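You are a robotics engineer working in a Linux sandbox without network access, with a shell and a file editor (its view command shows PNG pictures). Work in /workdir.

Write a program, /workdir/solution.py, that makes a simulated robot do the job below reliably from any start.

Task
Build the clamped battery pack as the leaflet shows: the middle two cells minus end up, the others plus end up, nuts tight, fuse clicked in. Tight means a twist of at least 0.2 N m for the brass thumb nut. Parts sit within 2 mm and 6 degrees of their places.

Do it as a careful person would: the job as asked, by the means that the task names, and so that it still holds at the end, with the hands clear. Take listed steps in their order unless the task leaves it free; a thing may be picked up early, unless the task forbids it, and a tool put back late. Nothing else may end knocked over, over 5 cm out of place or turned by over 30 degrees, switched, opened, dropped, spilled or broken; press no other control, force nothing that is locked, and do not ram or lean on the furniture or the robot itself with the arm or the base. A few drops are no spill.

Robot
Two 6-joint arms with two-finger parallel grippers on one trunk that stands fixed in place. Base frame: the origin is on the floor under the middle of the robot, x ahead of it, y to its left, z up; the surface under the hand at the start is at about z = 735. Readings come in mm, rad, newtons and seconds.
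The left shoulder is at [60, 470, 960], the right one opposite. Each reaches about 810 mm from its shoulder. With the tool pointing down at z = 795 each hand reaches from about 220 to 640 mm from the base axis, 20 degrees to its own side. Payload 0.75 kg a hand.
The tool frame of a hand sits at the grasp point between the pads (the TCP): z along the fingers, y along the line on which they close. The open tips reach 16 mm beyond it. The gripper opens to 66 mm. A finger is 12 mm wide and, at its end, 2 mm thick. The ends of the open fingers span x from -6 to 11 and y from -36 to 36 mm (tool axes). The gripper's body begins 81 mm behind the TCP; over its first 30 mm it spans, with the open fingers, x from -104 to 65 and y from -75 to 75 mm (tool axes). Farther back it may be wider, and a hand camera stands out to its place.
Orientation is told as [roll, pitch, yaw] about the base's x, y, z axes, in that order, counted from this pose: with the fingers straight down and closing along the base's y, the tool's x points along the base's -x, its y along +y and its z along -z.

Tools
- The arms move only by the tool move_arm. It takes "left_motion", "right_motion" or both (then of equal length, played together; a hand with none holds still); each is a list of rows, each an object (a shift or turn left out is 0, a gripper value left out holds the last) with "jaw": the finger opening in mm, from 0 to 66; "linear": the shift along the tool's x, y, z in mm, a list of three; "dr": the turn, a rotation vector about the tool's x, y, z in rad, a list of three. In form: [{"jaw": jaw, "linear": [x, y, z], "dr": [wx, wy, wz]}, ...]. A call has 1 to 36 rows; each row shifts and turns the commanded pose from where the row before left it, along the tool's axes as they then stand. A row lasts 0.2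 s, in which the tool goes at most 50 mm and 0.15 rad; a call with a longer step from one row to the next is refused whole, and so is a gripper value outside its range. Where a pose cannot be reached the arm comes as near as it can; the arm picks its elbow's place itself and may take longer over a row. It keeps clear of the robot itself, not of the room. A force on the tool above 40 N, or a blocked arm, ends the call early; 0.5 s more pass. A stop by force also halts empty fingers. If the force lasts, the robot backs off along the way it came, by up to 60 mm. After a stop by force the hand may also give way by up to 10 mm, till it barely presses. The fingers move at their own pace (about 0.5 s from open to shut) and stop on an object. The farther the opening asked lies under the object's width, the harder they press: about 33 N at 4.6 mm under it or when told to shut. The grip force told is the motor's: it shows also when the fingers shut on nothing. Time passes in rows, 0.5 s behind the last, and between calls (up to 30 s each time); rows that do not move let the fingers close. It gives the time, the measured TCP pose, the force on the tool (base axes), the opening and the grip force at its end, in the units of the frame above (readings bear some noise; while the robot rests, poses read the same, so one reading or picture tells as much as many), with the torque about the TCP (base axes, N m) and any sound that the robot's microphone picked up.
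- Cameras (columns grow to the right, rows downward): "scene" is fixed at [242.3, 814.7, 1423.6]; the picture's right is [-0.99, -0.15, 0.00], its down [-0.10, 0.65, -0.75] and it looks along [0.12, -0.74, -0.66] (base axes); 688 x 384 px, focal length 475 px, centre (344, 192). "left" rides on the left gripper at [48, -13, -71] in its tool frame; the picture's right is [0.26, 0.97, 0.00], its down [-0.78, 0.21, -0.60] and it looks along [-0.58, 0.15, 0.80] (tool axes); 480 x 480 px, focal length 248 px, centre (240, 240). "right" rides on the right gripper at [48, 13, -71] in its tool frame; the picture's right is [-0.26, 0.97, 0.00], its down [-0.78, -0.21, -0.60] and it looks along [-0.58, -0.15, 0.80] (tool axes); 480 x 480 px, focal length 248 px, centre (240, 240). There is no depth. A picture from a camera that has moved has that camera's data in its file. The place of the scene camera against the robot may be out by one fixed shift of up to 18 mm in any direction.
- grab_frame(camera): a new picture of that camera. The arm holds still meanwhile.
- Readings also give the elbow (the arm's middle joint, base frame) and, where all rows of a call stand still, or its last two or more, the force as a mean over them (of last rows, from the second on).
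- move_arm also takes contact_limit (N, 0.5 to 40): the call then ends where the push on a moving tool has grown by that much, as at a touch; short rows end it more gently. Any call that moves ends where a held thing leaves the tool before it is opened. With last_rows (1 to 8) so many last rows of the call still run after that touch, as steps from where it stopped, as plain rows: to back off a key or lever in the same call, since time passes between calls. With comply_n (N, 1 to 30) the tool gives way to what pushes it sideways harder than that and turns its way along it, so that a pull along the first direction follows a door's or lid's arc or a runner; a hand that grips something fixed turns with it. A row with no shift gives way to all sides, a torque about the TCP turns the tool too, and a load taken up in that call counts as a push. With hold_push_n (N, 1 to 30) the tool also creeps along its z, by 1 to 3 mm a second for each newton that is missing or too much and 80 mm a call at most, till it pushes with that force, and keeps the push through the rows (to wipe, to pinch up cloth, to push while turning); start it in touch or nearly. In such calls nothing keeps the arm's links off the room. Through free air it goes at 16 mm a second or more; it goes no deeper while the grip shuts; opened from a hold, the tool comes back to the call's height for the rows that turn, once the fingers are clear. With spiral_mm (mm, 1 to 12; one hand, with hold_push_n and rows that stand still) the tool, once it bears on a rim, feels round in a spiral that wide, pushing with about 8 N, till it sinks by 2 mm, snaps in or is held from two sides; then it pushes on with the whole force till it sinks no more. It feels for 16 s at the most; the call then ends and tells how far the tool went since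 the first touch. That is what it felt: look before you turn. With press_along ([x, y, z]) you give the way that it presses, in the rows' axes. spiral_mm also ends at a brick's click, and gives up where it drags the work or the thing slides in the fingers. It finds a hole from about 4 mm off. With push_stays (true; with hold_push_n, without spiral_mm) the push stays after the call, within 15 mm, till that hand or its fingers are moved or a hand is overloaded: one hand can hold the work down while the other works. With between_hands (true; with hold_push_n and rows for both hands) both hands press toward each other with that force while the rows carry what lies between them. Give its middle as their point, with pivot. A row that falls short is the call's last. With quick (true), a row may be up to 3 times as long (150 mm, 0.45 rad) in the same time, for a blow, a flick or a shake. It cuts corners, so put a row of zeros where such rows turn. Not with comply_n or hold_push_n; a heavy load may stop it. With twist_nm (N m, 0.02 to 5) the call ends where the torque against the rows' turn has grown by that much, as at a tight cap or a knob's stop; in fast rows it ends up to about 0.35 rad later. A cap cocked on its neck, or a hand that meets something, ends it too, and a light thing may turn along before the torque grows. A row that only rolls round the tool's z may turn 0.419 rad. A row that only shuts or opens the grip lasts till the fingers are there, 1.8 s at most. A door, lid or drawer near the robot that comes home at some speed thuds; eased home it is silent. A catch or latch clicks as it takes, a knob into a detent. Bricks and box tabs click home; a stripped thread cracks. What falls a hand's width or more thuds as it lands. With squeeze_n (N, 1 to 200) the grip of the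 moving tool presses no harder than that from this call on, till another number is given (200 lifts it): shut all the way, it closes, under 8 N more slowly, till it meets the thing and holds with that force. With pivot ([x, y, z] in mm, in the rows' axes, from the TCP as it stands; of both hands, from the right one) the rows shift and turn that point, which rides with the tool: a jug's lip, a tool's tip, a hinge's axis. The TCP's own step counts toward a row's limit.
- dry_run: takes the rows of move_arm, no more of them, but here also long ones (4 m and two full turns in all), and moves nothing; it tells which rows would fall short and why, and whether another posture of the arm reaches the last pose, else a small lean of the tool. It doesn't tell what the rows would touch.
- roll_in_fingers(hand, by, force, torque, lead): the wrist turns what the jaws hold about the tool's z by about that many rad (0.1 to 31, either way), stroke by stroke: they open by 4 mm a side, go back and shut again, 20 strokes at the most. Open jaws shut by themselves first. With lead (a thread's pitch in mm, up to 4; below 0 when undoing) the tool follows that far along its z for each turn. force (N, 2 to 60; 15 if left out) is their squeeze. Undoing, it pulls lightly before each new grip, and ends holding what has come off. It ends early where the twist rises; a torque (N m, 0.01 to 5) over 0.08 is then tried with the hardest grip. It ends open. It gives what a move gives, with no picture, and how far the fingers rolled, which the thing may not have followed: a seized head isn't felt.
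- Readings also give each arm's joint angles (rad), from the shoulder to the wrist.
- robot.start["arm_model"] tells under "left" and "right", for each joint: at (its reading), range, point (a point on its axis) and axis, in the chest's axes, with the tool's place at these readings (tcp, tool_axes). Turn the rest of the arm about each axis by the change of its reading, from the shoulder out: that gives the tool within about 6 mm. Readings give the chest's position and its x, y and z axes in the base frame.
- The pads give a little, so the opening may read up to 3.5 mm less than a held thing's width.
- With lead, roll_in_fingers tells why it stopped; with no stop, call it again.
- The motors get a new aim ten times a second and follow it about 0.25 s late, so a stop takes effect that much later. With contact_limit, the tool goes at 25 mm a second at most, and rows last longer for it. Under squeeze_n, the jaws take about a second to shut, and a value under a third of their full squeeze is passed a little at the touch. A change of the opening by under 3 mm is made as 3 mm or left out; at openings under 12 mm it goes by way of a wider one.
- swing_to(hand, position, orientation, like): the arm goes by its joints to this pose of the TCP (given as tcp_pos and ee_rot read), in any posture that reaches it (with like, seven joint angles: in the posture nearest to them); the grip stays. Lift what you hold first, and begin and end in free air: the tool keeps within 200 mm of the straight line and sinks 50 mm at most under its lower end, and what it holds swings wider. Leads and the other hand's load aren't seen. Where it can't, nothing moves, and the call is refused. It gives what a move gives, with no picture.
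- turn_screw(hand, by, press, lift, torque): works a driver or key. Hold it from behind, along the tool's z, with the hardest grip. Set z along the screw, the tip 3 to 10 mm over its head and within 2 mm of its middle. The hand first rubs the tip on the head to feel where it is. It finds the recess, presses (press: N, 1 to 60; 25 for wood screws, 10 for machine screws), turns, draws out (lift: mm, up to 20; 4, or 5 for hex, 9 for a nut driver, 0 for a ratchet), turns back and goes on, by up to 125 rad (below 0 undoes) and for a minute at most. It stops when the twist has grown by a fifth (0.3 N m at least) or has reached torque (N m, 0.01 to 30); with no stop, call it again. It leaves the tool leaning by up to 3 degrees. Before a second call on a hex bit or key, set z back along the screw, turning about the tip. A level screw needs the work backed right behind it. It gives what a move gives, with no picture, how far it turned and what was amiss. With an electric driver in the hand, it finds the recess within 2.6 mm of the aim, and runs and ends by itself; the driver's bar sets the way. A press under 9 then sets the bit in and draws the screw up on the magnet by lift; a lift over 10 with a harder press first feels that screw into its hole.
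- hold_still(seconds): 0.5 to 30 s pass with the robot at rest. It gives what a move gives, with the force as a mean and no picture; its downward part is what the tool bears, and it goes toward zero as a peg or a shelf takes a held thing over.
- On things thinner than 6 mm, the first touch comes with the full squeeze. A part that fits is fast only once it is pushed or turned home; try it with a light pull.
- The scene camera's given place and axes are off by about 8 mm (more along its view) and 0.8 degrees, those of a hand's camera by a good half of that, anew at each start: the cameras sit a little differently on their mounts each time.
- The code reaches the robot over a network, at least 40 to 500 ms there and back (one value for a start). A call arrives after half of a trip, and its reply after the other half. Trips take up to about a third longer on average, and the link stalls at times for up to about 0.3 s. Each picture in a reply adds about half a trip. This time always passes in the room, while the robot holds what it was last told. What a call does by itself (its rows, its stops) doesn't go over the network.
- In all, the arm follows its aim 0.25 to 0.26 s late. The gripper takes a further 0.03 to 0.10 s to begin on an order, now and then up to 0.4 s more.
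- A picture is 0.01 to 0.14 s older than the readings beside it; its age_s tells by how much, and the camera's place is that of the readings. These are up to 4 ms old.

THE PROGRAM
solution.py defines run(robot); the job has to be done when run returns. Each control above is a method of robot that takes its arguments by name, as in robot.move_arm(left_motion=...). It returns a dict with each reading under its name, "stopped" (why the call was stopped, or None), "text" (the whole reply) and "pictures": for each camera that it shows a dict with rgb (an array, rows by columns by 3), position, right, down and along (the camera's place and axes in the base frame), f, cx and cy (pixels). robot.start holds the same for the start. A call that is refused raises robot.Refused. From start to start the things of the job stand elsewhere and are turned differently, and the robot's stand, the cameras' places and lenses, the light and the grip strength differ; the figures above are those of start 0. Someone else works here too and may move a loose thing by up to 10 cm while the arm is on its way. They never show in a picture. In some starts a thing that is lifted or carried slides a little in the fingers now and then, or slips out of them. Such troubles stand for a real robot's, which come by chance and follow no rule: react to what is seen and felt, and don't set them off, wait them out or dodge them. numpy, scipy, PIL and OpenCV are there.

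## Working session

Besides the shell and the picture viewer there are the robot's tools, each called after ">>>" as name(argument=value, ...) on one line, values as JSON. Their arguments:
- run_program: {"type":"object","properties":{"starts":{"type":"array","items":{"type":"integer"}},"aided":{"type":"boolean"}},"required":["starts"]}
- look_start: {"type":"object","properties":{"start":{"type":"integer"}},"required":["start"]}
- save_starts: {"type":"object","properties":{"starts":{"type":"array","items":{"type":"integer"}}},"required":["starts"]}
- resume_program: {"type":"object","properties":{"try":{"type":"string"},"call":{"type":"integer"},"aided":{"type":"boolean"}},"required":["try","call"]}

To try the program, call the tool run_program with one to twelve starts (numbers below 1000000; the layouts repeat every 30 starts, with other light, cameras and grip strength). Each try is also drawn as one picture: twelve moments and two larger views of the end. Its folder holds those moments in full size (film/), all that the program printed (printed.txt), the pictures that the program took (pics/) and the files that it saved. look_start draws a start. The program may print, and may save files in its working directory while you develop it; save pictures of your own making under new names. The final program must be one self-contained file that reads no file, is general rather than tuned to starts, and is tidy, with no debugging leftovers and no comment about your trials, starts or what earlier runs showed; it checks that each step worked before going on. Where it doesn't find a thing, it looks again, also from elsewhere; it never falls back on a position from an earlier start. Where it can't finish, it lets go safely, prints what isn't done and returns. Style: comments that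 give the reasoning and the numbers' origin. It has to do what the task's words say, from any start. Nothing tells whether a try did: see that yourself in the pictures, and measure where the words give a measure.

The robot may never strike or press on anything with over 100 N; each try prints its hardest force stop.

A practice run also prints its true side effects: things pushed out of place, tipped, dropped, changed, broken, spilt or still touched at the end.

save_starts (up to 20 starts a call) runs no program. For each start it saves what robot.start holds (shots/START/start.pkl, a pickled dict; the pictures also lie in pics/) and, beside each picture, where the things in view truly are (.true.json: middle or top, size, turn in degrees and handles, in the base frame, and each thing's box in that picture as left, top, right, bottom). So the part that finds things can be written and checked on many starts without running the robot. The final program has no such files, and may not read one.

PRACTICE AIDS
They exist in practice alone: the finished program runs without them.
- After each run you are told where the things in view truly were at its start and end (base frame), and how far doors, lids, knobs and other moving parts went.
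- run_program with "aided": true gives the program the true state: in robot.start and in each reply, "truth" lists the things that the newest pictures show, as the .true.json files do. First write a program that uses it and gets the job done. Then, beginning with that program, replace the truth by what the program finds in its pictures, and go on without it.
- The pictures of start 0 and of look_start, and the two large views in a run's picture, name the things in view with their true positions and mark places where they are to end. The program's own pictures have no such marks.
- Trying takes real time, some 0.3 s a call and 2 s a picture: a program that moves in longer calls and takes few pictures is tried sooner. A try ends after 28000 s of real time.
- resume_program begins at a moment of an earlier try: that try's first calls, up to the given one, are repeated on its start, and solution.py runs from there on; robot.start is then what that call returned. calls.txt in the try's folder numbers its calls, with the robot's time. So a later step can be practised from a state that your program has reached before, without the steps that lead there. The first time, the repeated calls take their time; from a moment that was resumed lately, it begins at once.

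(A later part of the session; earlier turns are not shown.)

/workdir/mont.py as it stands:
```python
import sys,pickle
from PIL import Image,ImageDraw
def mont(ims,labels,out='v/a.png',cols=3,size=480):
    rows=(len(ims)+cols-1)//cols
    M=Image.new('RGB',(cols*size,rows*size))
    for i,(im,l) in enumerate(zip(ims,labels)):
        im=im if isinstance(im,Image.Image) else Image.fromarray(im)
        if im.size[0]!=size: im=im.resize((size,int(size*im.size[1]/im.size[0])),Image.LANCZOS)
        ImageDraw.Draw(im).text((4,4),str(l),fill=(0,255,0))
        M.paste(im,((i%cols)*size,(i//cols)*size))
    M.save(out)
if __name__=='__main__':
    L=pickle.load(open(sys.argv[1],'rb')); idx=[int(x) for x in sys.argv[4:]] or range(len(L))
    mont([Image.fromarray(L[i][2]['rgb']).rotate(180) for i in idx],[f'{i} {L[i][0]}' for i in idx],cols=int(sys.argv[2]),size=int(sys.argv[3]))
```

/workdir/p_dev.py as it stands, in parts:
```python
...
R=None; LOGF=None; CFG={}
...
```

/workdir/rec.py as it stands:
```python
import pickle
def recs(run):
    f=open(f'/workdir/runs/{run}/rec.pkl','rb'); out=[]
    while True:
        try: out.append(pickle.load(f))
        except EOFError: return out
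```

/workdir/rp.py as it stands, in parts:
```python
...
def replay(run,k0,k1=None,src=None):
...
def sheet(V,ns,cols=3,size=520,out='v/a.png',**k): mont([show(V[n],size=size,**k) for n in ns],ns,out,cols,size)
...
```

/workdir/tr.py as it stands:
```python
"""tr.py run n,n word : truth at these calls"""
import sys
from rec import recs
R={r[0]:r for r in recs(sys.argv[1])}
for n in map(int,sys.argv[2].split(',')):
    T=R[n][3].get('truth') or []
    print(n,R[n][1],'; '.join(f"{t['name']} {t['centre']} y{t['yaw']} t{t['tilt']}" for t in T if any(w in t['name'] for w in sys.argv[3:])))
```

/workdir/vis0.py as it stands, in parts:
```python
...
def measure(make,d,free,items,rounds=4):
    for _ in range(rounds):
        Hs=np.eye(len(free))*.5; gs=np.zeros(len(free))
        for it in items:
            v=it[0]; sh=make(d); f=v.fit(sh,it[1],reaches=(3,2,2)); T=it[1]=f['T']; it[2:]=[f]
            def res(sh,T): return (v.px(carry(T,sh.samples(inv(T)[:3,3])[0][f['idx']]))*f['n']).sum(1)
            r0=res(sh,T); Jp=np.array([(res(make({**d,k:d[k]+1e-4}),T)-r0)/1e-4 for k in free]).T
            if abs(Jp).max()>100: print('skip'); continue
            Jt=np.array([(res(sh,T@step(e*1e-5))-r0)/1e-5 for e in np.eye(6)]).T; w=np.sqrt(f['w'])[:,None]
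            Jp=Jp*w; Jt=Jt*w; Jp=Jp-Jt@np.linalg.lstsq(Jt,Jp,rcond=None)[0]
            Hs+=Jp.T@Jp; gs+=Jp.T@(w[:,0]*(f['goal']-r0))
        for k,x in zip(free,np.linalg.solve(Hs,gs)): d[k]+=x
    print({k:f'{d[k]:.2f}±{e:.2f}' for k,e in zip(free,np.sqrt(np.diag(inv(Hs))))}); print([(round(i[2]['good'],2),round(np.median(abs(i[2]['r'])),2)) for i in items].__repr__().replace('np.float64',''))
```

View /workdir/runs/039_start54/film.png

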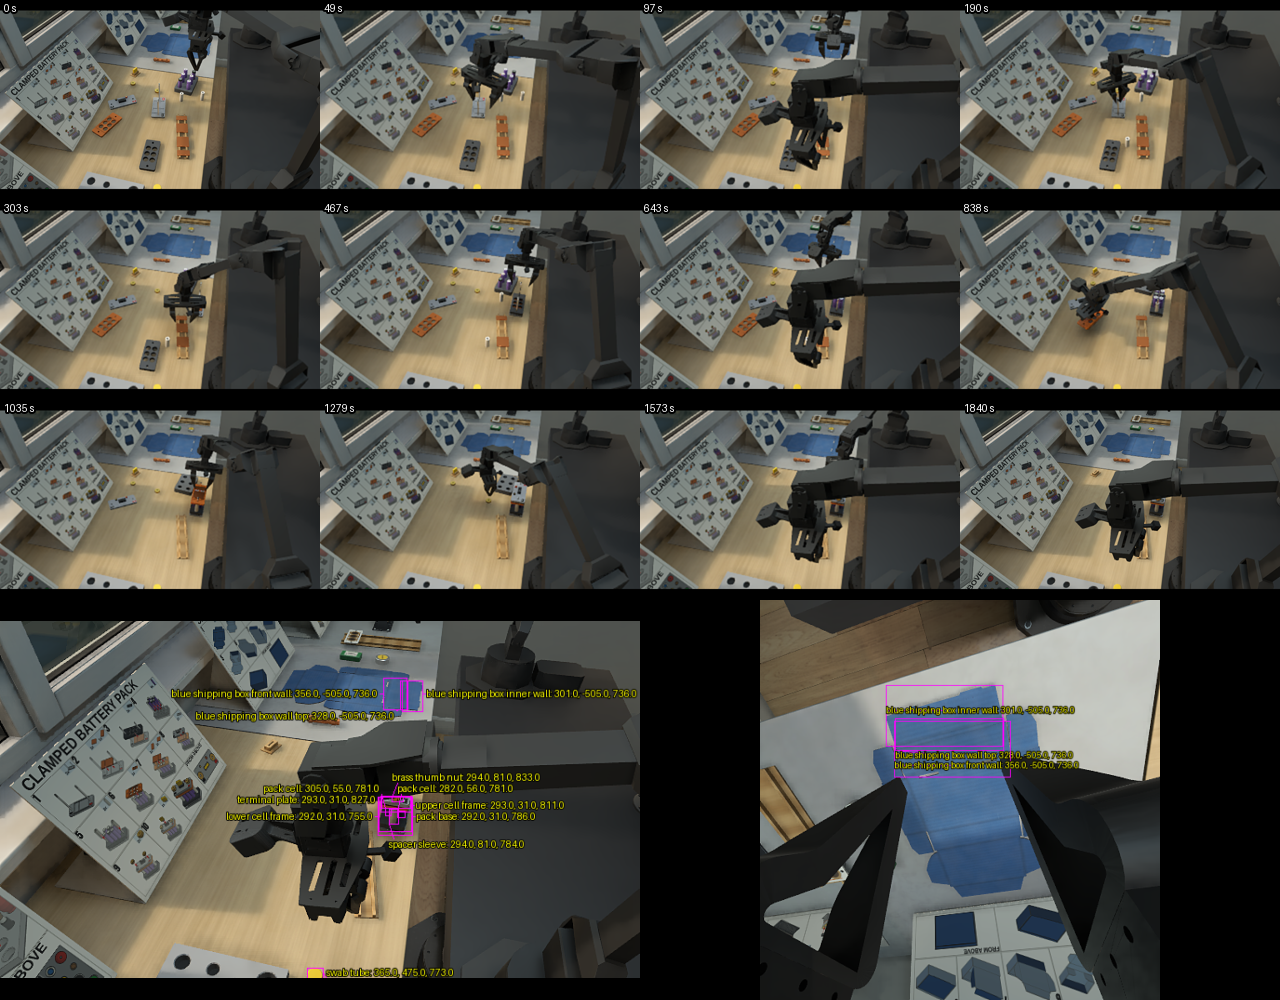

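```bash
cd /workdir && export OMP_NUM_THREADS=1 OPENBLAS_NUM_THREADS=1; for r in runs/039_*; do echo "== $r $(grep -c snap $r/log.txt)"; grep -A400 "STEP 17" $r/log.txt | awk '/ hold /{f=1} f' | grep -E "twist| hold |RECOV|FINDP|TIGHT|set_down" | cut -c6-125; done
```

```text
== runs/039_start103 3
  1343  hold left [2.2,-2.5,-1.9] F [0.9,-0.6,19.8] q [9.,4.7,21.9,-8.3,-7.,3.8]
  1383   twist 4.62 3 0 4 2 4 7 9 9 9 0 7 14 15 28 28 16 36 22 F [-0.,7.,-1.] [-10.,8.,-0.8]
  1414  RECOVER the fingers have missed the nut
  1432  FINDPACK [1.9,-3.6,0.,0.2,-0.5,4.2]
  1463  hold left [2.,-2.1,-2.3] F [-1.6,0.7,19.] q [8.9,4.6,22.,-8.3,-7.,3.9]
  1496   twist 3.31 24 18 17 26 11 28 8 27 24 27 27 36 49 F [-4.,-5.,8.] [-11.4,-4.1,-3.1]
  1528  hold right [4.6,3.8,1.8] F [-0.4,1.3,19.3] q [6.2,5.3,20.6,-14.,-9.9,6.4]
  1548   twist 1.27 21 23 30 24 30 F [-3.,4.,7.] [-3.4,3.,-0.9]
  1559 TIGHT True
  1601  set_down [344.7,182.5,739.5] -23
== runs/039_start107 3
  1309  hold right [1.2,2.7,-0.6] F [1.,2.,17.3] q [8.1,7.7,15.4,-11.2,-5.3,7.8]
  1349   twist 5.13 4 7 7 5 13 4 8 9 10 3 8 14 7 15 16 13 10 16 18 23 F [-0.,1.,7.] [2.9,2.5,-0.8]
  1369   twist 1.78 21 28 18 28 33 28 40 F [-4.,1.,11.] [-8.7,3.6,-1.8]
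  1391  set_down [445.,68.,735.] -90
  1433  hold right [3.1,2.1,1.2] F [1.1,0.7,17.7] q [7.5,7.2,16.5,-11.1,-6.1,7.3]
  1454   twist 0.75 24 34 35 F [-3.,2.,5.] [-2.5,-0.4,-0.]
  1464 TIGHT True
== runs/039_start109 3
  1373  hold right [1.1,2.8,-1.4] F [-1.7,-2.3,21.1] q [9.3,4.2,23.,-4.2,-7.7,2.]
  1410   twist 4.37 5 7 3 3 4 4 3 5 3 5 14 13 23 28 39 14 6 F [6.,-2.,8.] [9.2,7.1,-0.8]
  1420   twist 0.23 39 F [-4.,6.,5.] [-0.7,0.5,-0.5]
  1452  hold left [2.9,-1.8,-0.8] F [1.,-1.6,19.4] q [6.5,5.8,19.3,-13.5,-9.,6.5]
  1482   twist 2.03 16 18 20 26 27 26 36 35 F [-0.,-2.,7.] [-3.2,-6.3,-0.8]
  1492 TIGHT True
  1506  set_down [519.1,-138.1,739.5] -135
== runs/039_start54 3
  1662  hold right [1.6,2.7,-1.4] F [1.6,-0.6,19.6] q [9.3,4.7,21.9,-6.5,-7.5,2.7]
  1702   twist 4.09 -3 0 4 6 3 6 7 6 6 9 11 15 20 33 19 31 F [-0.,-0.,6.] [3.8,4.9,-1.]
  1736  hold left [1.8,-4.,-1.7] F [-0.5,1.,19.3] q [7.7,4.,23.8,-7.2,-8.9,3.4]
  1765   twist 1.78 16 14 22 28 30 28 35 F [-1.,-3.,11.] [-2.1,-7.1,-1.1]
  1776 TIGHT True
== runs/039_start55 3
  1576  hold right [1.6,1.5,-1.4] F [1.6,1.1,17.8] q [9.2,5.2,20.9,-7.1,-7.,4.]
  1616   twist 3.33 5 2 8 8 8 6 8 7 15 16 19 30 31 F [-2.,4.,6.] [-0.1,7.4,-0.7]
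  1650  hold left [1.5,-2.7,-2.] F [0.4,-2.1,16.7] q [7.8,3.7,24.2,-6.8,-8.7,1.2]
  1685   twist 2.55 10 28 21 31 28 6 28 27 26 37 F [-4.,-10.,9.] [-5.5,-9.6,-2.1]
  1696 TIGHT True
== runs/039_start62 0
  1436  hold right [2.8,3.6,-0.4] F [0.7,0.4,18.5] q [8.7,5.4,20.3,-7.3,-7.,3.7]
  1470   twist 4.35 3 2 4 1 10 8 10 18 19 9 20 21 28 0 9 28 30 F [5.,-1.,2.] [9.,7.8,-2.1]
  1491   twist 2.55 -1 22 1 20 3 16 13 13 13 27 F [-4.,7.,6.] [-2.4,11.8,-3.7]
  1514   twist 3.08 14 -2 16 4 12 0 18 -4 15 5 28 9 F [-0.,4.,0.] [1.7,13.3,-4.1]
  1547  RECOVER the left arm stopped in row 3 (left hand): the held thing left the tool; the commanded pos
  1560  FINDPACK [2.5,16.7,-0.,0.5,-0.5,16.3]
  1584  hold right [4.7,1.,0.3] F [0.2,-1.7,17.5] q [8.1,5.8,19.4,-10.5,-7.6,5.4]
  1613   twist 2.82 2 18 -1 21 0 20 2 16 21 17 14 F [0.,4.,1.] [0.6,12.9,-4.6]
  1624   twist 0.77 21 11 7 F [-2.,-3.,15.] [-6.9,-4.7,-1.6]
  1639   twist 1.01 25 3 4 28 F [-2.,-4.,4.] [-9.5,-2.4,-1.9]
  1671  RECOVER the left arm stopped in row 3 (left hand): the held thing left the tool; the commanded pos
  1684  FINDPACK [11.4,11.,0.,-0.7,-0.5,12.8]
  1708  hold right [0.8,2.2,-0.8] F [-0.3,0.9,17.] q [7.8,6.4,18.1,-13.4,-8.5,7.]
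  1732   twist 1.26 -2 20 9 18 32 F [-7.,3.,14.] [-9.8,1.4,-2.5]
  1745   twist 1.28 1 17 9 16 13 F [-7.,4.,2.] [-9.8,0.9,-2.3]
  1758   twist 0.76 7 8 13 F [-4.,-4.,12.] [-7.8,-4.8,-0.9]
  1772   twist 0.76 9 15 5 F [-2.,-5.,10.] [-7.6,-3.6,-1.6]
  1783   twist 0.76 24 21 6 F [-3.,-4.,0.] [-7.5,-4.1,-1.3]
  1796  RECOVER a nut does not get tight
  1811  FINDPACK [0.8,1.,-0.3,0.2,-0.1,0.1]
f k==17: job.clamp(); LOG('TIGHT',job.tight,loud=not job.tight)
== runs/039_start63 3
  1529  hold left [0.5,-2.2,-1.9] F [0.8,0.6,18.9] q [8.7,4.6,21.8,-7.2,-7.9,3.1]
  1576   twist 4.36 2 1 1 -1 4 6 7 8 7 8 3 7 19 20 27 21 15 F [1.,8.,8.] [-10.4,5.2,-0.9]
  1599  RECOVER the fingers have missed the nut
  1629  FINDPACK [-2.5,7.7,1.1,0.,-0.,-6.3]
  1658  hold left [2.2,-2.9,-2.8] F [1.2,0.1,19.9] q [7.9,5.,21.1,-10.4,-8.6,4.7]
  1688   twist 1.25 11 32 19 24 57 F [2.,-4.,11.] [4.5,-7.2,-1.6]
  1725  hold right [0.5,3.5,-1.2] F [0.,-1.8,20.] q [7.7,4.2,23.3,-8.6,-8.9,3.4]
  1760   twist 2.80 19 22 25 15 19 15 27 28 36 26 46 F [0.,6.,10.] [1.1,10.3,-1.2]
  1772 TIGHT True
== runs/039_start86 3
  1253  hold left [1.7,-3.3,0.2] F [-0.8,1.3,19.3] q [8.6,4.6,21.9,-7.4,-7.,2.7]
  1297   twist 5.13 6 9 0 5 7 1 2 8 4 3 6 10 6 9 14 13 13 13 23 23 F [3.,4.,9.] [-3.,1.9,-1.2]
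  1314   twist 1.77 28 0 28 28 18 43 53 F [-4.,-10.,11.] [-1.3,-10.4,-1.2]
  1343  hold right [2.8,2.6,0.4] F [0.1,1.2,20.3] q [8.1,4.5,22.3,-6.5,-7.6,2.6]
  1364   twist 1.00 12 30 28 37 F [-2.,3.,3.] [-4.1,1.3,-0.4]
  1374 TIGHT True
== runs/039_start89 3
  1714  hold left [1.7,-2.3,-0.8] F [-1.3,1.4,21.3] q [6.3,4.9,21.2,-12.8,-8.8,5.3]
  1765   twist 4.85 8 5 4 3 6 8 7 9 5 1 10 8 22 5 27 33 28 25 48 F [0.,4.,-1.] [-6.9,7.6,-1.3]
  1778   twist 0.22 45 F [-1.,-3.,4.] [1.5,0.1,0.]
  1817  hold right [1.8,2.5,-0.3] F [0.7,0.5,18.3] q [10.,4.7,22.,-3.6,-6.3,1.8]
  1845   twist 1.52 22 22 28 28 30 32 F [-2.,2.,7.] [-3.5,2.5,-0.9]
  1856 TIGHT True
  1886  set_down [531.1,-138.1,739.5] -135
== runs/039_start90 3
  1523  hold right [2.,3.5,-3.3] F [-1.,0.4,17.9] q [10.,5.4,20.3,-3.7,-6.2,2.7]
  1554   twist 3.32 5 9 3 7 7 9 10 20 19 23 30 12 34 F [-2.,2.,3.] [-0.1,6.8,-0.9]
  1585  hold left [1.7,-3.2,-1.6] F [-2.,1.8,19.6] q [6.1,3.6,24.5,-9.1,-9.1,2.9]
  1608   twist 0.75 21 30 30 F [0.,-0.,10.] [0.5,-2.6,-0.2]
  1618 TIGHT True
  1633  set_down [487.5,-71.7,739.5] -113
== runs/039_start96 3
  1755  hold right [1.7,1.9,-1.9] F [-0.1,1.7,16.5] q [10.4,5.5,19.9,-6.6,-5.8,4.3]
  1798   twist 5.13 7 4 8 7 6 6 8 8 8 7 6 12 5 9 9 8 14 13 17 21 F [2.,-3.,9.] [2.5,1.9,-1.]
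  1813   twist 1.01 21 26 33 35 F [-2.,2.,5.] [-3.2,1.,-0.8]
  1846  hold left [2.4,-2.9,-0.9] F [-3.4,1.5,21.2] q [6.,3.5,25.2,-8.9,-9.6,1.8]
  1875   twist 1.52 15 23 7 21 31 36 F [1.,-0.,8.] [-0.3,-4.6,-1.]
  1885 TIGHT True
  1908  RECOVER the fuse sits askew in the fingers
  1908  set_down [445.,80.,735.2] 135
  1949  FINDPACK [0.4,-1.2,0.,-0.1,-0.,0.2]
== runs/039_start97 3
  1343  hold right [1.4,1.8,-0.5] F [1.3,3.5,17.1] q [10.9,7.6,15.6,-8.2,-4.5,5.7]
  1382   twist 4.35 4 7 6 -2 6 4 11 8 8 4 3 11 28 31 21 20 43 F [6.,-0.,2.] [7.3,6.7,-0.9]
  1405  set_down [421.,104.,735.] 90
  1450  hold right [0.8,1.5,-1.] F [-0.4,-0.5,17.1] q [8.6,7.4,16.,-10.4,-5.4,7.]
  1479   twist 2.29 16 16 25 20 27 28 27 40 36 F [-3.,2.,11.] [-4.2,5.3,-0.6]
  1489 TIGHT True
```

```bash
cd /workdir && export OMP_NUM_THREADS=1 OPENBLAS_NUM_THREADS=1; cat > m64.py <<'E'
import sys,numpy as np
from rec import recs
run=sys.argv[1]; a,b=map(int,sys.argv[2:4]); last=None
for n,name,kw,rep in recs(run):
    if not a<=n<=b: continue
    T=rep.get('truth') or []; tp=[t for t in T if t['name']=='terminal plate']; nuts=sorted([t for t in T if 'nut' in t['name']],key=lambda t:t['centre'][1])
    side='left' if 'left_motion' in kw or kw.get('hand')=='left' or kw.get('camera')=='left' else 'right'
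    s=''
    if name!='grab_frame': s='%s tcp %s roll %.2f tq %.2f F %s w %.1f g %.0f'%(side[0],rep[side+'_tcp_pos'],rep[side+'_joint angles'][-1],rep[side+'_wrist_torque'][2],np.round(rep[side+'_ft_force']).tolist(),rep[side+'_gripper_width'],rep[side+'_grasp_force'])
    print(n,name[:4],s,'|',[(t['centre'][:2],t['yaw'],t['tilt']) for t in tp],[round((t['yaw']-tp[0]['yaw'])%360) for t in nuts] if tp else '',(rep.get('stopped') or '')[:50])
E
python3 m64.py 039_start62 820 905 | sed 's/\.0,/,/g;s/\.0]/]/g;s/, /,/g' | cut -c1-150
```

```text
820 swin l tcp [328.5,460.3,997.3] roll 0.06 tq -0.01 F [-2,-0,-1] w 34.8 g 0 | [([357,38],87,0)] [] 
821 move l tcp [355,80.7,900.2] roll 2.57 tq 0.00 F [-4,4,-2] w 34.8 g 0 | [([357,37],87,0)] [] 
822 grab  | [([357,37],87,0)] [] 
823 move l tcp [355.5,80.6,852.1] roll 2.57 tq 0.03 F [1,-0,3] w 34.8 g 0 | [([357,37],87,0)] [] 
824 move l tcp [355.1,80.7,851.5] roll 2.57 tq 0.04 F [-4,5,4] w 23.5 g 28 | [([357,37],87,0)] [] 
825 move l tcp [355.2,80.7,851.4] roll 2.57 tq -0.03 F [-1,-0,10] w 23.5 g 28 | [([357,37],87,0)] [] 
826 move l tcp [355.3,80.7,851.4] roll 2.31 tq 0.03 F [-2,0,8] w 23.5 g 28 | [([357,37],87,0)] [] 
827 move l tcp [355.4,80.7,851.4] roll 2.06 tq 0.02 F [-1,2,5] w 23.5 g 29 | [([357,37],87,0)] [] 
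828 move l tcp [355.6,80.6,851.3] roll 1.80 tq 0.04 F [-1,2,5] w 23.5 g 28 | [([357,37],87,0)] [] 
829 move l tcp [355.8,80.6,851.3] roll 1.55 tq 0.01 F [1,-2,5] w 23.5 g 28 | [([357,37],87,0)] [] 
830 move l tcp [355.9,80.4,851.2] roll 1.29 tq 0.10 F [3,-4,7] w 23.5 g 28 | [([357,38],87,0)] [] 
831 move l tcp [355.9,80.2,851.1] roll 1.04 tq 0.08 F [1,-1,6] w 23.5 g 28 | [([357,38],87,0)] [] 
832 move l tcp [355.8,80.1,851.1] roll 0.78 tq 0.10 F [1,-2,4] w 23.5 g 28 | [([357,38],87,0)] [] 
833 move l tcp [355.6,79.7,851.1] roll 0.52 tq 0.18 F [-2,2,3] w 23.5 g 28 | [([357,38],87,0)] [] 
834 move l tcp [355.5,79.5,851] roll 0.27 tq 0.19 F [-3,4,4] w 23.5 g 28 | [([357,38],87,0)] [] 
835 move l tcp [355.2,79.6,850.7] roll 0.01 tq 0.09 F [0,-0,9] w 23.5 g 28 | [([357,38],87,0)] [] 
836 move l tcp [355.2,80.1,850.5] roll -0.25 tq 0.20 F [2,-4,6] w 22.8 g 28 | [([357,38],87,0)] [] 
837 move l tcp [355.1,80.3,850.3] roll -0.50 tq 0.21 F [2,-3,4] w 22.8 g 28 | [([357,38],87,1)] [] 
838 move l tcp [355.1,80.8,850.2] roll -0.76 tq 0.28 F [-2,3,3] w 22.8 g 29 | [([357,38],87,1)] [] 
839 move l tcp [356.4,82.5,849.5] roll -1.03 tq 0.00 F [3,-1,10] w 23.0 g 27 | [([357,38],87,1)] [] 
840 move l tcp [358.5,84.2,849.4] roll -1.28 tq 0.09 F [-2,6,2] w 22.3 g 28 | [([357,37],87,1)] [] 
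841 move l tcp [359.9,84,849.2] roll -1.52 tq 0.29 F [3,2,12] w 22.1 g 28 | [([357,37],87,1)] [] 
842 move l tcp [361.6,84.1,849.2] roll -1.78 tq 0.30 F [5,-1,2] w 19.7 g 28 | [([356,38],88,1)] [] 
843 move l tcp [361.8,84.3,849.4] roll -1.78 tq 0.08 F [1,-1,0] w 19.7 g 28 | [([356,38],88,1)] [] 
844 move l tcp [362,84.2,849.4] roll -1.78 tq -0.04 F [3,-4,-0] w 34.8 g 0 | [([356,38],88,1)] [] 
845 move l tcp [361.4,84.8,849.6] roll 2.57 tq -0.06 F [-0,1,-1] w 34.8 g 0 | [([359,38],85,1)] [] 
846 grab  | [([359,38],85,1)] [] 
847 move l tcp [358.6,81.2,851.5] roll 2.57 tq -0.04 F [1,-2,3] w 34.8 g 0 | [([359,38],85,1)] [] 
848 move l tcp [358.9,81.2,851] roll 2.58 tq 0.05 F [3,-3,4] w 23.3 g 28 | [([359,38],85,1)] [] 
849 move l tcp [358.9,81.2,850.5] roll 2.58 tq 0.08 F [-1,2,14] w 23.3 g 28 | [([359,38],85,1)] [] 
850 move l tcp [359.3,82,849.6] roll 2.33 tq -0.01 F [-2,6,10] w 23.5 g 28 | [([359,38],85,1)] [] 
851 move l tcp [359.6,82.4,849.1] roll 2.08 tq 0.22 F [1,0,-0] w 23.0 g 28 | [([359,38],85,1)] [] 
852 move l tcp [360.3,82.3,848.7] roll 1.81 tq 0.01 F [4,-4,-0] w 23.5 g 28 | [([359,38],85,1)] [] 
853 move l tcp [360.8,82.3,848.4] roll 1.57 tq 0.20 F [2,-1,9] w 23.0 g 28 | [([359,38],85,1)] [] 
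854 move l tcp [360.5,81.6,848.4] roll 1.29 tq 0.03 F [-1,1,6] w 23.5 g 28 | [([359,38],85,1)] [] 
855 move l tcp [358.6,80.8,848.1] roll 1.04 tq 0.16 F [2,-3,-1] w 22.8 g 28 | [([359,38],85,1)] [] 
856 move l tcp [356.2,81.2,847.7] roll 0.78 tq 0.13 F [-4,3,7] w 23.0 g 28 | [([359,38],85,1)] [] 
857 move l tcp [356.6,82.9,847.5] roll 0.53 tq 0.13 F [-3,0,1] w 22.6 g 28 | [([360,38],84,1)] [] 
858 move l tcp [358,84.3,847.1] roll 0.27 tq 0.13 F [-2,5,3] w 22.1 g 28 | [([361,39],83,1)] [] 
859 move l tcp [358.6,87,846.9] roll 0.02 tq 0.27 F [-4,7,6] w 20.4 g 28 | [([361,39],83,1)] [] 
860 move l tcp [358.3,87.2,847.3] roll 0.02 tq 0.07 F [-6,6,-7] w 20.4 g 28 | [([361,38],83,1)] [] 
861 move l tcp [358.4,87,847.7] roll 0.02 tq -0.02 F [-0,1,-1] w 34.6 g 0 | [([361,39],83,1)] [] 
862 move l tcp [346.1,69,850.1] roll 2.55 tq -0.32 F [0,-15,-3] w 34.6 g 0 | [([359,41],85,1)] [] 
863 grab  | [([359,41],85,1)] [] 
864 move l tcp [357.8,84.7,850.8] roll 2.57 tq 0.02 F [-2,3,2] w 34.6 g 0 | [([359,41],86,0)] [] 
865 move l tcp [358.4,84.6,852.8] roll 2.58 tq -0.02 F [1,-1,3] w 34.6 g 0 | [([359,41],86,0)] [] 
866 move l tcp [358.4,84.5,852.4] roll 2.58 tq 0.02 F [1,-1,10] w 23.0 g 28 | [([359,41],86,0)] [] 
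867 move l tcp [358.2,84.7,851.8] roll 2.58 tq 0.02 F [-0,2,7] w 23.0 g 28 | [([359,41],86,0)] [] 
868 move l tcp [359.2,86,850.9] roll 2.33 tq 0.14 F [-1,2,4] w 23.5 g 28 | [([359,41],86,1)] [] 
869 move l tcp [359.9,86,850.9] roll 2.07 tq -0.02 F [2,1,12] w 23.0 g 28 | [([359,41],86,1)] [] 
870 move l tcp [360.7,86,850.3] roll 1.82 tq 0.16 F [0,-0,0] w 23.5 g 28 | [([359,41],86,1)] [] 
871 move l tcp [361.1,86.1,850.1] roll 1.55 tq 0.04 F [-1,2,1] w 23.0 g 28 | [([358,41],87,1)] [] 
872 move l tcp [360.5,85.1,850] roll 1.30 tq 0.12 F [2,-1,9] w 23.5 g 27 | [([358,41],87,1)] [] 
873 move l tcp [358.1,83.8,849.9] roll 1.04 tq 0.00 F [-0,-0,6] w 23.0 g 28 | [([358,41],87,1)] [] 
874 move l tcp [357,83.6,849.3] roll 0.79 tq 0.18 F [-0,-2,5] w 23.5 g 28 | [([358,41],87,1)] [] 
875 move l tcp [356.5,83.7,849] roll 0.52 tq -0.04 F [-2,1,4] w 23.0 g 28 | [([358,41],87,1)] [] 
876 move l tcp [356.1,84.3,848.8] roll 0.27 tq 0.15 F [-0,-2,0] w 23.3 g 28 | [([358,41],87,1)] [] 
877 move l tcp [357.2,86.7,848.4] roll 0.01 tq 0.05 F [0,-1,0] w 22.6 g 29 | [([359,41],85,1)] [] 
878 move l tcp [359,88.4,848.1] roll -0.23 tq 0.29 F [2,1,2] w 22.1 g 28 | [([360,41],84,1)] [] 
879 move l tcp [360.8,91.2,848.1] roll -0.50 tq 0.09 F [-0,4,0] w 20.4 g 28 | [([361,41],84,1)] [] 
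880 move l tcp [360.9,91.6,848.4] roll -0.50 tq -0.03 F [-0,0,-0] w 19.9 g 28 | [([361,41],84,1)] [] 
881 move l tcp [361.2,91.7,848.5] roll -0.50 tq -0.03 F [-0,-0,-1] w 35.0 g 0 | [([361,41],84,1)] [] 
882 move l tcp [345.2,70.5,851.2] roll 2.55 tq -0.35 F [-3,-17,-6] w 34.8 g 0 | [([359,43],84,1)] [] 
883 grab  | [([359,43],84,1)] [] 
884 move l tcp [357.9,84,852.5] roll 2.57 tq -0.01 F [1,-2,3] w 35.0 g 0 | [([359,42],86,0)] [] 
885 move l tcp [358.9,86.3,850.3] roll 2.57 tq 0.01 F [1,-1,3] w 35.0 g 0 | [([359,42],86,0)] [] 
886 move l tcp [359.2,87.5,852.1] roll 2.57 tq -0.04 F [2,-2,3] w 35.0 g 0 | [([359,42],86,0)] [] 
887 move l tcp [358.4,86,852.1] roll 2.58 tq -0.01 F [3,-1,3] w 35.0 g 0 | [([359,42],86,0)] [] 
888 move l tcp [358.4,86.4,850.6] roll 2.57 tq -0.08 F [1,-0,7] w 23.3 g 29 | [([359,42],86,0)] [] 
889 move l tcp [358.4,86.3,849.9] roll 2.57 tq -0.06 F [3,-3,10] w 23.3 g 28 | [([359,42],86,0)] [] 
890 move l tcp [359.2,87.3,849] roll 2.34 tq 0.17 F [-1,2,3] w 23.3 g 28 | [([359,42],86,1)] [] 
891 move l tcp [359.8,88.3,848.6] roll 2.07 tq 0.03 F [1,1,2] w 23.5 g 28 | [([359,42],86,1)] [] 
892 move l tcp [360.8,88.8,848.3] roll 1.82 tq 0.18 F [0,2,0] w 23.0 g 28 | [([358,42],86,1)] [] 
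893 move l tcp [360.7,88.4,847.9] roll 1.55 tq 0.09 F [-0,2,-0] w 23.5 g 28 | [([357,42],87,1)] [] 
894 move l tcp [360.9,88.2,847.4] roll 1.31 tq 0.25 F [3,-1,1] w 23.0 g 28 | [([356,43],88,1)] [] 
895 move l tcp [360.6,86.9,847.2] roll 1.05 tq 0.11 F [4,-3,5] w 22.8 g 28 | [([354,43],90,1)] [] 
896 move l tcp [357.1,84.4,847.5] roll 0.78 tq 0.06 F [-3,-2,-0] w 20.4 g 28 | [([350,44],93,1)] [] 
897 move l tcp [357.6,85.9,847.2] roll 0.52 tq 0.03 F [1,-3,1] w 0.0 g 22 | [([344,46],101,1)] [] stopped in row 3 (left hand): the held thing left 
898 move l tcp [357.7,85.8,847.2] roll 0.52 tq -0.02 F [3,-3,0] w 35.0 g 0 | [([344,46],101,1)] [] 
899 swin l tcp [357.4,86.3,847.7] roll 0.52 tq -0.02 F [-4,5,-3] w 35.0 g 0 | [([344,46],101,1)] [] 
900 move l tcp [358.9,83.7,886] roll 0.53 tq -0.01 F [1,1,-5] w 35.0 g 0 | [([344,46],101,1)] [] 
901 move r tcp [335.4,-4.8,984] roll 0.68 tq 0.11 F [-0,-1,-5] w 0.0 g 22 | [([344,46],101,1)] [] 
902 swin r tcp [325.4,-475.8,986.7] roll -0.00 tq 0.02 F [7,0,-1] w 0.0 g 22 | [([344,46],101,1)] [] 
903 move l tcp [359.2,82.2,889] roll 0.53 tq 0.02 F [2,-2,-4] w 45.1 g 0 | [([344,46],101,1)] [] 
904 move r tcp [324.4,-476.5,986.6] roll -0.01 tq 0.00 F [4,-1,-1] w 44.4 g 0 | [([344,46],101,1)] [] 
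905 swin l tcp [359.5,81.7,889.4] roll 0.53 tq -0.01 F [2,-4,0] w 45.1 g 0 | [([344,46],101,1)] [] 
```

```bash
cd /workdir && export OMP_NUM_THREADS=1 OPENBLAS_NUM_THREADS=1; cat > chk.py <<'E'
"""last true pose of every seated part, relative to the base in the same reply (aided runs)"""
import sys,glob,math,numpy as np
from rec import recs
S={'narrow copper plate':[(-24,0,747),(24,0,816)],'wide copper plate':[(12,0,747),(-12,0,816)],'lower cell frame':[(0,0,755)],'pack cell':[(x,y,781) for x in(0,-24,24) for y in(-12,12)],'spacer sleeve':[(-50,0,784),(50,0,784)],'upper cell frame':[(0,0,811)],'terminal plate':[(0,0,827)],'brass thumb nut':[(-50,0,833),(50,0,833)],'yellow fuse':[(0,0,843)]}
for d in sorted(glob.glob(f'runs/{sys.argv[1]}*')):
    got={}
    for n,name,kw,rep in recs(d[5:]):
        T=rep.get('truth') or []; b=[t for t in T if t['name']=='pack base']
        if not b: continue
        a=math.radians(b[0]['yaw']); R=np.array([[math.cos(a),math.sin(a)],[-math.sin(a),math.cos(a)]])
        for t in T:
            p=np.r_[R@(np.array(t['centre'][:2])-b[0]['centre'][:2]),t['centre'][2]]
            for s in S.get(t['name'],[]):
                if np.abs(p-s).max()<8: got[t['name'],s]=(p-s,(t['yaw']-b[0]['yaw']+180)%360-180,t['tilt'],n)
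    out=[]
    for nm,ss in S.items():
        for s in ss:
            if (nm,s) not in got: out.append(f'{nm[:6]}{s} unseen'); continue
            e,y,tl,n=got[nm,s]; want=180 if nm=='pack cell' and s[0]==0 else 0
            yy=0 if nm in('pack cell','spacer sleeve','brass thumb nut') else abs(y) if nm in('upper cell frame','terminal plate') else min(abs(y),180-abs(y))
            if nm=='spacer sleeve': tl=min(tl,180-tl)
            if np.abs(e[:2]).max()>2.1 or abs(e[2])>1.1 or yy>3 or abs(tl-want)>2: out.append(f'{nm[:6]}{s} {e.round(1)} y{y} t{tl} @{n}')
    print(d[5:],'; '.join(out) or 'all seated')
E
python3 chk.py 039; python3 chk.py 038 | grep -E "66|57|34"
```

```text
039_start103 brass (-50, 0, 833) unseen; brass (50, 0, 833) unseen; yellow(0, 0, 843) unseen
039_start107 brass (-50, 0, 833) unseen; brass (50, 0, 833) unseen; yellow(0, 0, 843) unseen
039_start109 brass (-50, 0, 833) unseen; brass (50, 0, 833) unseen; yellow(0, 0, 843) unseen
039_start54 brass (-50, 0, 833) unseen; brass (50, 0, 833) unseen; yellow(0, 0, 843) unseen
039_start55 brass (-50, 0, 833) unseen; brass (50, 0, 833) unseen; yellow(0, 0, 843) unseen
039_start62 brass (-50, 0, 833) unseen; brass (50, 0, 833) unseen; yellow(0, 0, 843) unseen
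039_start63 brass (50, 0, 833) unseen; yellow(0, 0, 843) unseen
039_start86 brass (-50, 0, 833) unseen; brass (50, 0, 833) unseen; yellow(0, 0, 843) unseen
039_start89 brass (-50, 0, 833) unseen; brass (50, 0, 833) unseen; yellow(0, 0, 843) unseen
039_start90 wide c(-12, 0, 816) [-0.   0.8  0. ] y91.0 t1 @931; yellow(0, 0, 843) unseen
039_start96 brass (-50, 0, 833) unseen; brass (50, 0, 833) unseen; yellow(0, 0, 843) unseen
039_start97 brass (-50, 0, 833) unseen; brass (50, 0, 833) unseen; yellow(0, 0, 843) unseen
038_start34 brass (-50, 0, 833) unseen; yellow(0, 0, 843) unseen
038_start57 brass (-50, 0, 833) unseen; brass (50, 0, 833) unseen; yellow(0, 0, 843) unseen
038_start66 brass (-50, 0, 833) unseen; brass (50, 0, 833) unseen; yellow(0, 0, 843) unseen
```

```bash
cd /workdir && export OMP_NUM_THREADS=1 OPENBLAS_NUM_THREADS=1; awk '$1>=455 && $1<=690' runs/039_start96/log.txt | grep -E "pick |offset|NOT|miss|STEP|grip" | awk '/miss/{m=$0;next} /grip/{if($4!="0.00"&&m!=""){print m; m=""};next} {print}' | cut -c1-140; echo; awk '$1>=1020 && $1<=1040' runs/039_start96/log.txt | cut -c1-140
```

```text
 480    862   miss [0.4,0.3,8.8] [0.2,-1.3,-0.]
 491    890   offset wide plate wide:1.00/0.76 [0.,-0.4,-0.4] [-0.5,-1.1,0.2]
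 491    890   offset narrow plate narr:1.00/0.86 [-0.8,0.7,1.9] [0.8,-2.7,0.3]
 491    890  NOT SEATED narrow plate into the upper frame
 491    890  pick narrow plate [288.2,115.3,818.2] left cost 2.85 w 46.00 lean 0 to [288.9,116.3,821.2]
 512    917   miss [0.1,-0.3,3.2] [0.1,1.1,0.]
 523    946   offset wide plate wide:1.00/0.76 [0.2,-0.3,-0.2] [-0.4,-0.1,0.4]
 523    946   offset narrow plate narr:1.00/0.86 [-1.,0.,1.9] [1.2,-0.9,0.3]
 523    946  NOT SEATED narrow plate into the upper frame
 523    946  pick narrow plate [288.7,114.8,818.5] left cost 2.87 w 46.00 lean 1 to [288.7,115.9,821.5]
 543    974   miss [0.3,-0.3,3.6] [0.5,5.5,-0.1]
 554   1002   offset wide plate wide:1.00/0.76 [0.3,0.7,0.2] [0.4,-0.2,0.1]
 554   1002   offset narrow plate narr:1.00/0.86 [-0.8,-0.3,0.9] [0.2,-3.4,-0.2]
 554   1002  NOT SEATED narrow plate into the upper frame
 554   1002  pick narrow plate [289.4,114.5,818.2] left cost 2.85 w 46.00 lean 1 to [289.1,115.4,821.2]
 562   1018  pick narrow plate [288.1,115.2,819.7] left cost 2.07 w 46.00 lean 10 to [289.1,115.4,821.2]
 571   1038  pick narrow plate [287.5,116.8,818.] left cost 2.52 w 46.00 lean 1 to [289.1,115.4,821.2]
 619   1096   miss [-0.7,-0.5,3.5] [0.,-1.,0.5]
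 630   1126   offset wide plate wide:0.90/0.76 [0.2,5.3,-0.5] [2.3,1.2,-0.5]
 630   1126  NOT SEATED wide plate into the upper frame
 630   1126   offset narrow plate narr:1.00/0.53 [-1.9,-1.5,1.3] [0.6,-1.3,-0.4]
 630   1126  NOT SEATED narrow plate into the upper frame
 630   1126  pick wide plate [283.,79.5,819.] left cost 2.22 w 46.00 lean 1 to [288.8,79.3,821.9]
 643   1162   offset wide plate wide:0.94/0.75 [0.2,-6.5,0.6] [-2.4,-1.,-0.6]
 643   1162  NOT SEATED wide plate into the upper frame
 643   1162  pick wide plate [295.4,79.6,819.1] left cost 2.22 w 46.00 lean 1 to [288.9,79.4,822.1]
 646   1168  pick wide plate [294.8,79.3,819.1] left cost 10.17 w 46.00 lean 1 to [288.9,79.4,822.1]
 649   1176  pick wide plate [294.3,80.2,819.1] left cost 2.22 w 46.00 lean 1 to [288.9,79.4,822.1]
 652   1183  pick wide plate [295.1,79.4,819.1] left cost 9.86 w 46.00 lean 1 to [288.9,79.4,822.1]
 655   1190  pick wide plate [294.3,80.5,819.1] left cost 2.22 w 46.00 lean 1 to [288.9,79.4,822.1]
 658   1196  pick wide plate [294.4,79.,819.1] left cost 9.69 w 46.00 lean 1 to [288.9,79.4,822.1]
 661   1204  pick wide plate [294.,80.4,819.1] left cost 2.22 w 46.00 lean 1 to [288.9,79.4,822.1]
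 684   1235   miss [-0.2,0.1,3.8] [1.3,0.9,0.1]

1022   1875   twist 1.52 15 23 7 21 31 36 F [1.,-0.,8.] [-0.3,-4.6,-1.]
1023   1876   grip 34.80 34.90
1023   1876  turn [-50.,0.,91.1] [288.2,92.8] 90
1024   1877   grip 34.80 34.90
1025   1879  letup [290.1,141.,843.] F [-3.4,1.5,21.2]
1027   1885 TIGHT True
1027   1885 STEP 18  wall 2656 cpu 148
1027   1885  pick fuse [628.7,-81.1,756.] right cost 22.02 w 28.60 lean 34 to [288.8,93.9,826.6]
1031   1897   land True 1 [-0.8,-0.1,-0.2] F [-13.3,-11.4,3.]
1032   1898   grip 0.00 28.80
1033   1898   held False fuse:0.42/0.57 [0.,-0.,-0.,-0.,0.,-0.]
1034   1900   picked True fuse:0.42/0.57 [-0.2,-1.2,0.3]
1035   1900   held False fuse:0.34/0.78 [0.,-0.,-0.,-0.,0.,-0.]
1035   1900   vantage [60.5,89.6,0.]
1038   1908   held False fuse:0.42/0.78 [0.,-0.,-0.,-0.,0.,-0.]
1038   1908   pack True term:0.93/0.69 term:0.93/0.69 [-0.7,0.6,0.2,-0.5,0.1,-1.]
1038   1908  RECOVER the fuse sits askew in the fingers
1038   1908  set_down [445.,80.,735.2] 135
```

```bash
cd /workdir && export OMP_NUM_THREADS=1 OPENBLAS_NUM_THREADS=1; for r in runs/039_* runs/038_*; do echo -n "${r:9} "; awk '/ pick (narrow|wide)/{p=substr($4,1,1) ($7=="right"?"R":"")} / pick /&&!/ pick (narrow|wide)/{p=""} /grip 0.00/{if(p!="")printf "%s%.1f ",p,$5; p=""}' $r/log.txt; echo; done; awk '$1>=554 && $1<=575 || $1>=617 && $1<=665' runs/039_start96/log.txt | grep -vE "pack True" | cut -c1-130
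```

```text
start103 n44.9 w45.2 w45.2 n44.9 
start107 n44.8 w45.2 w45.2 n44.8 
start109 n44.8 w45.1 w45.1 wR45.1 n44.8 
start54 n44.8 w45.1 w45.1 n44.8 
start55 n44.9 w45.1 w45.1 n44.9 n44.9 
start62 n44.9 w45.1 w45.1 n44.9 
start63 n44.9 w45.2 w45.2 n44.9 
start86 n44.8 w45.0 w45.0 n44.8 
start89 n44.8 w45.1 w45.1 n44.8 
start90 n44.8 w45.1 w45.1 w44.2 n44.8 n44.8 n44.8 
start96 n44.8 w45.2 w45.2 n44.8 n44.8 n44.8 n0.0 n49.9 n44.8 w45.2 n44.6 
start97 n44.8 w45.1 w45.1 n44.8 
start32 
start33 n44.8 w45.1 w45.1 
start34 n45.0 w45.0 w45.0 n45.0 
start47 n45.0 w45.1 
start56 n44.9 n44.9 w45.1 w45.1 
start57 n44.9 w45.2 w45.2 w44.9 n44.9 n44.9 w45.2 
start59 n44.8 w45.0 w45.0 n44.8 
start60 n44.9 n44.9 w45.2 w45.2 n44.9 
start66 n44.9 w45.1 w45.1 n44.9 
start67 n45.1 w45.1 w0.0 w0.0 w45.1 w45.1 w0.0 w0.0 w0.0 w0.0 w0.0 w0.0 w0.0 w0.0 w8.9 w45.5 
start73 n44.9 w45.1 w45.1 n44.9 nR44.9 
start79 n45.0 w45.0 w45.0 n45.0 
 554   1002   offset wide plate wide:1.00/0.76 [0.3,0.7,0.2] [0.4,-0.2,0.1]
 554   1002   offset narrow plate narr:1.00/0.86 [-0.8,-0.3,0.9] [0.2,-3.4,-0.2]
 554   1002  NOT SEATED narrow plate into the upper frame
 554   1002  pick narrow plate [289.4,114.5,818.2] left cost 2.85 w 46.00 lean 1 to [289.1,115.4,821.2]
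 559   1014   land True 2 [-0.5,0.3,0.4] F [1.6,-1.9,3.3]
 560   1015   grip 0.00 0.00
 561   1017   grip 53.00 53.50
 562   1018   picked False narr:0.95/1.00 [-1.3,0.7,1.4]
 562   1018  pick narrow plate [288.1,115.2,819.7] left cost 2.07 w 46.00 lean 10 to [289.1,115.4,821.2]
 568   1028   land True 3 [-0.3,0.4,0.6] F [0.1,1.1,9.2]
 569   1034   grip 0.00 49.90
 570   1036   grip 53.00 53.10
 571   1038   picked False narr:1.00/0.65 [-0.6,1.6,-1.7]
 571   1038  pick narrow plate [287.5,116.8,818.] left cost 2.52 w 46.00 lean 1 to [289.1,115.4,821.2]
 575   1044   land True 1 [-0.2,0.4,0.1] F [1.6,-1.6,7.7]
 617   1095   land True 3 [-0.2,-0.6,-1.3] F [0.8,-1.1,3.1]
 619   1096   held True narr:0.90/1.00 [0.1,0.,0.,0.2,-0.,-0.2]
 619   1096   miss [-0.7,-0.5,3.5] [0.,-1.,0.5]
 620   1098   grip 66.00 65.90
 630   1126   offset wide plate wide:0.90/0.76 [0.2,5.3,-0.5] [2.3,1.2,-0.5]
 630   1126  NOT SEATED wide plate into the upper frame
 630   1126   offset narrow plate narr:1.00/0.53 [-1.9,-1.5,1.3] [0.6,-1.3,-0.4]
 630   1126  NOT SEATED narrow plate into the upper frame
 630   1126  pick wide plate [283.,79.5,819.] left cost 2.22 w 46.00 lean 1 to [288.8,79.3,821.9]
 633   1134  FORGET wide plate [283.,79.5,819.]
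 633   1134   picked False narr:1.00/1.00 [0.,0.,0.]
 643   1162   offset wide plate wide:0.94/0.75 [0.2,-6.5,0.6] [-2.4,-1.,-0.6]
 643   1162  NOT SEATED wide plate into the upper frame
 643   1162  pick wide plate [295.4,79.6,819.1] left cost 2.22 w 46.00 lean 1 to [288.9,79.4,822.1]
 646   1168   picked False wide:0.75/0.76 [-0.6,-0.3,0.]
 646   1168  pick wide plate [294.8,79.3,819.1] left cost 10.17 w 46.00 lean 1 to [288.9,79.4,822.1]
 649   1176   picked False wide:0.99/0.76 [-0.5,0.9,0.]
 649   1176  pick wide plate [294.3,80.2,819.1] left cost 2.22 w 46.00 lean 1 to [288.9,79.4,822.1]
 652   1183   picked False wide:0.75/0.76 [0.8,-0.8,0.]
 652   1183  pick wide plate [295.1,79.4,819.1] left cost 9.86 w 46.00 lean 1 to [288.9,79.4,822.1]
 655   1190   picked False wide:0.99/0.76 [-0.8,1.1,0.]
 655   1190  pick wide plate [294.3,80.5,819.1] left cost 2.22 w 46.00 lean 1 to [288.9,79.4,822.1]
 658   1196   picked False wide:0.73/0.76 [0.1,-1.5,0.]
 658   1196  pick wide plate [294.4,79.,819.1] left cost 9.69 w 46.00 lean 1 to [288.9,79.4,822.1]
 661   1204   picked False wide:0.99/0.76 [-0.5,1.4,0.]
 661   1204  pick wide plate [294.,80.4,819.1] left cost 2.22 w 46.00 lean 1 to [288.9,79.4,822.1]
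```

```bash
cd /workdir && export OMP_NUM_THREADS=1 OPENBLAS_NUM_THREADS=1; cat > m65.py <<'E'
from rp import *
G,job,V=replay('039_start96',13)
ns=[n for n in V if 619<n<=646]; print(ns)
for n in ns: print(n,[(s.name[:4],round(f.share,2),round(f.shown,2),round(f.merit,2)) for s,f,b in V[n].drawn if f and s.name in('wide plate','upper frame')])
sheet(V,ns[:8],cols=4,size=400,which=['wide plate'])
E
python3 m65.py | sed 's/np.float64//g' | tail -12 | cut -c1-400; python3 tr.py 039_start96 619,630,643 wide upper narrow | cut -c1-420
```

```text
630  NOT SEATED wide plate into the upper frame
630  NOT SEATED narrow plate into the upper frame
643  NOT SEATED wide plate into the upper frame
[622, 626, 630, 633, 636, 639, 643, 646]
622 [('uppe', (0.83), (0.46), (0.75)), ('uppe', (0.83), (0.46), (0.75)), ('uppe', (0.83), (0.46), (0.75)), ('uppe', (0.83), (0.46), (0.75)), ('wide', (0.37), (0.74), (0.3)), ('wide', (0.37), (0.74), (0.3)), ('wide', (0.22), (0.73), (0.1)), ('wide', (0.25), (0.73), (0.15)), ('uppe', (0.78), (0.41), (0.7)), ('uppe', (0.78), (0.41), (0.7)), ('uppe', (0.78), (0.41), (0.7)), ('uppe', (0.78), (0.41), (0
626 [('uppe', (0.8), (0.49), (0.72)), ('wide', (0.61), (0.75), (0.54)), ('uppe', (0.74), (0.43), (0.66))]
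630 [('uppe', (0.81), (0.56), (0.69)), ('wide', (0.9), (0.76), (0.85)), ('uppe', (0.84), (0.51), (0.71))]
633 [('wide', (0.52), (0.77), (0.45)), ('wide', (0.49), (0.71), (0.41)), ('wide', (0.47), (0.72), (0.4)), ('wide', (0.55), (0.77), (0.47))]
636 [('uppe', (0.7), (0.73), (0.6)), ('wide', (0.99), (0.54), (0.94))]
639 [('uppe', (0.62), (0.79), (0.54)), ('uppe', (0.62), (0.79), (0.54)), ('wide', (0.97), (0.75), (0.9))]
643 [('uppe', (0.62), (0.78), (0.5)), ('uppe', (0.63), (0.78), (0.51)), ('wide', (0.94), (0.75), (0.86))]
646 [('wide', (0.73), (0.74), (0.66)), ('wide', (0.56), (0.75), (0.47)), ('wide', (0.7), (0.75), (0.61)), ('wide', (0.73), (0.75), (0.66)), ('wide', (0.73), (0.73), (0.65)), ('wide', (0.73), (0.75), (0.66)), ('wide', (0.72), (0.71), (0.64)), ('wide', (0.73), (0.71), (0.65)), ('wide', (0.73), (0.76), (0.65)), ('wide', (0.75), (0.76), (0.66)), ('wide', (0.73), (0.76), (0.65)), ('wide', (0.75), (0.76
619 grab_frame narrow copper plate [286.0, 113.0, 819.0] y90.0 t1; wide copper plate [292.0, 78.0, 817.0] y-91.0 t1; wide copper plate [285.0, 102.0, 747.0] y-90.0 t0; narrow copper plate [285.0, 66.0, 747.0] y90.0 t0; upper cell frame [285.0, 90.0, 811.0] y90.0 t1
630 grab_frame narrow copper plate [287.0, 113.0, 817.0] y90.0 t6; wide copper plate [292.0, 78.0, 817.0] y-91.0 t1; wide copper plate [285.0, 102.0, 747.0] y-90.0 t0; narrow copper plate [285.0, 66.0, 747.0] y90.0 t0; upper cell frame [285.0, 90.0, 811.0] y90.0 t1
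643 grab_frame narrow copper plate [287.0, 113.0, 817.0] y90.0 t6; wide copper plate [292.0, 78.0, 817.0] y-91.0 t1; wide copper plate [285.0, 102.0, 747.0] y-90.0 t0; narrow copper plate [285.0, 66.0, 747.0] y90.0 t0; upper cell frame [285.0, 90.0, 811.0] y90.0 t1
```

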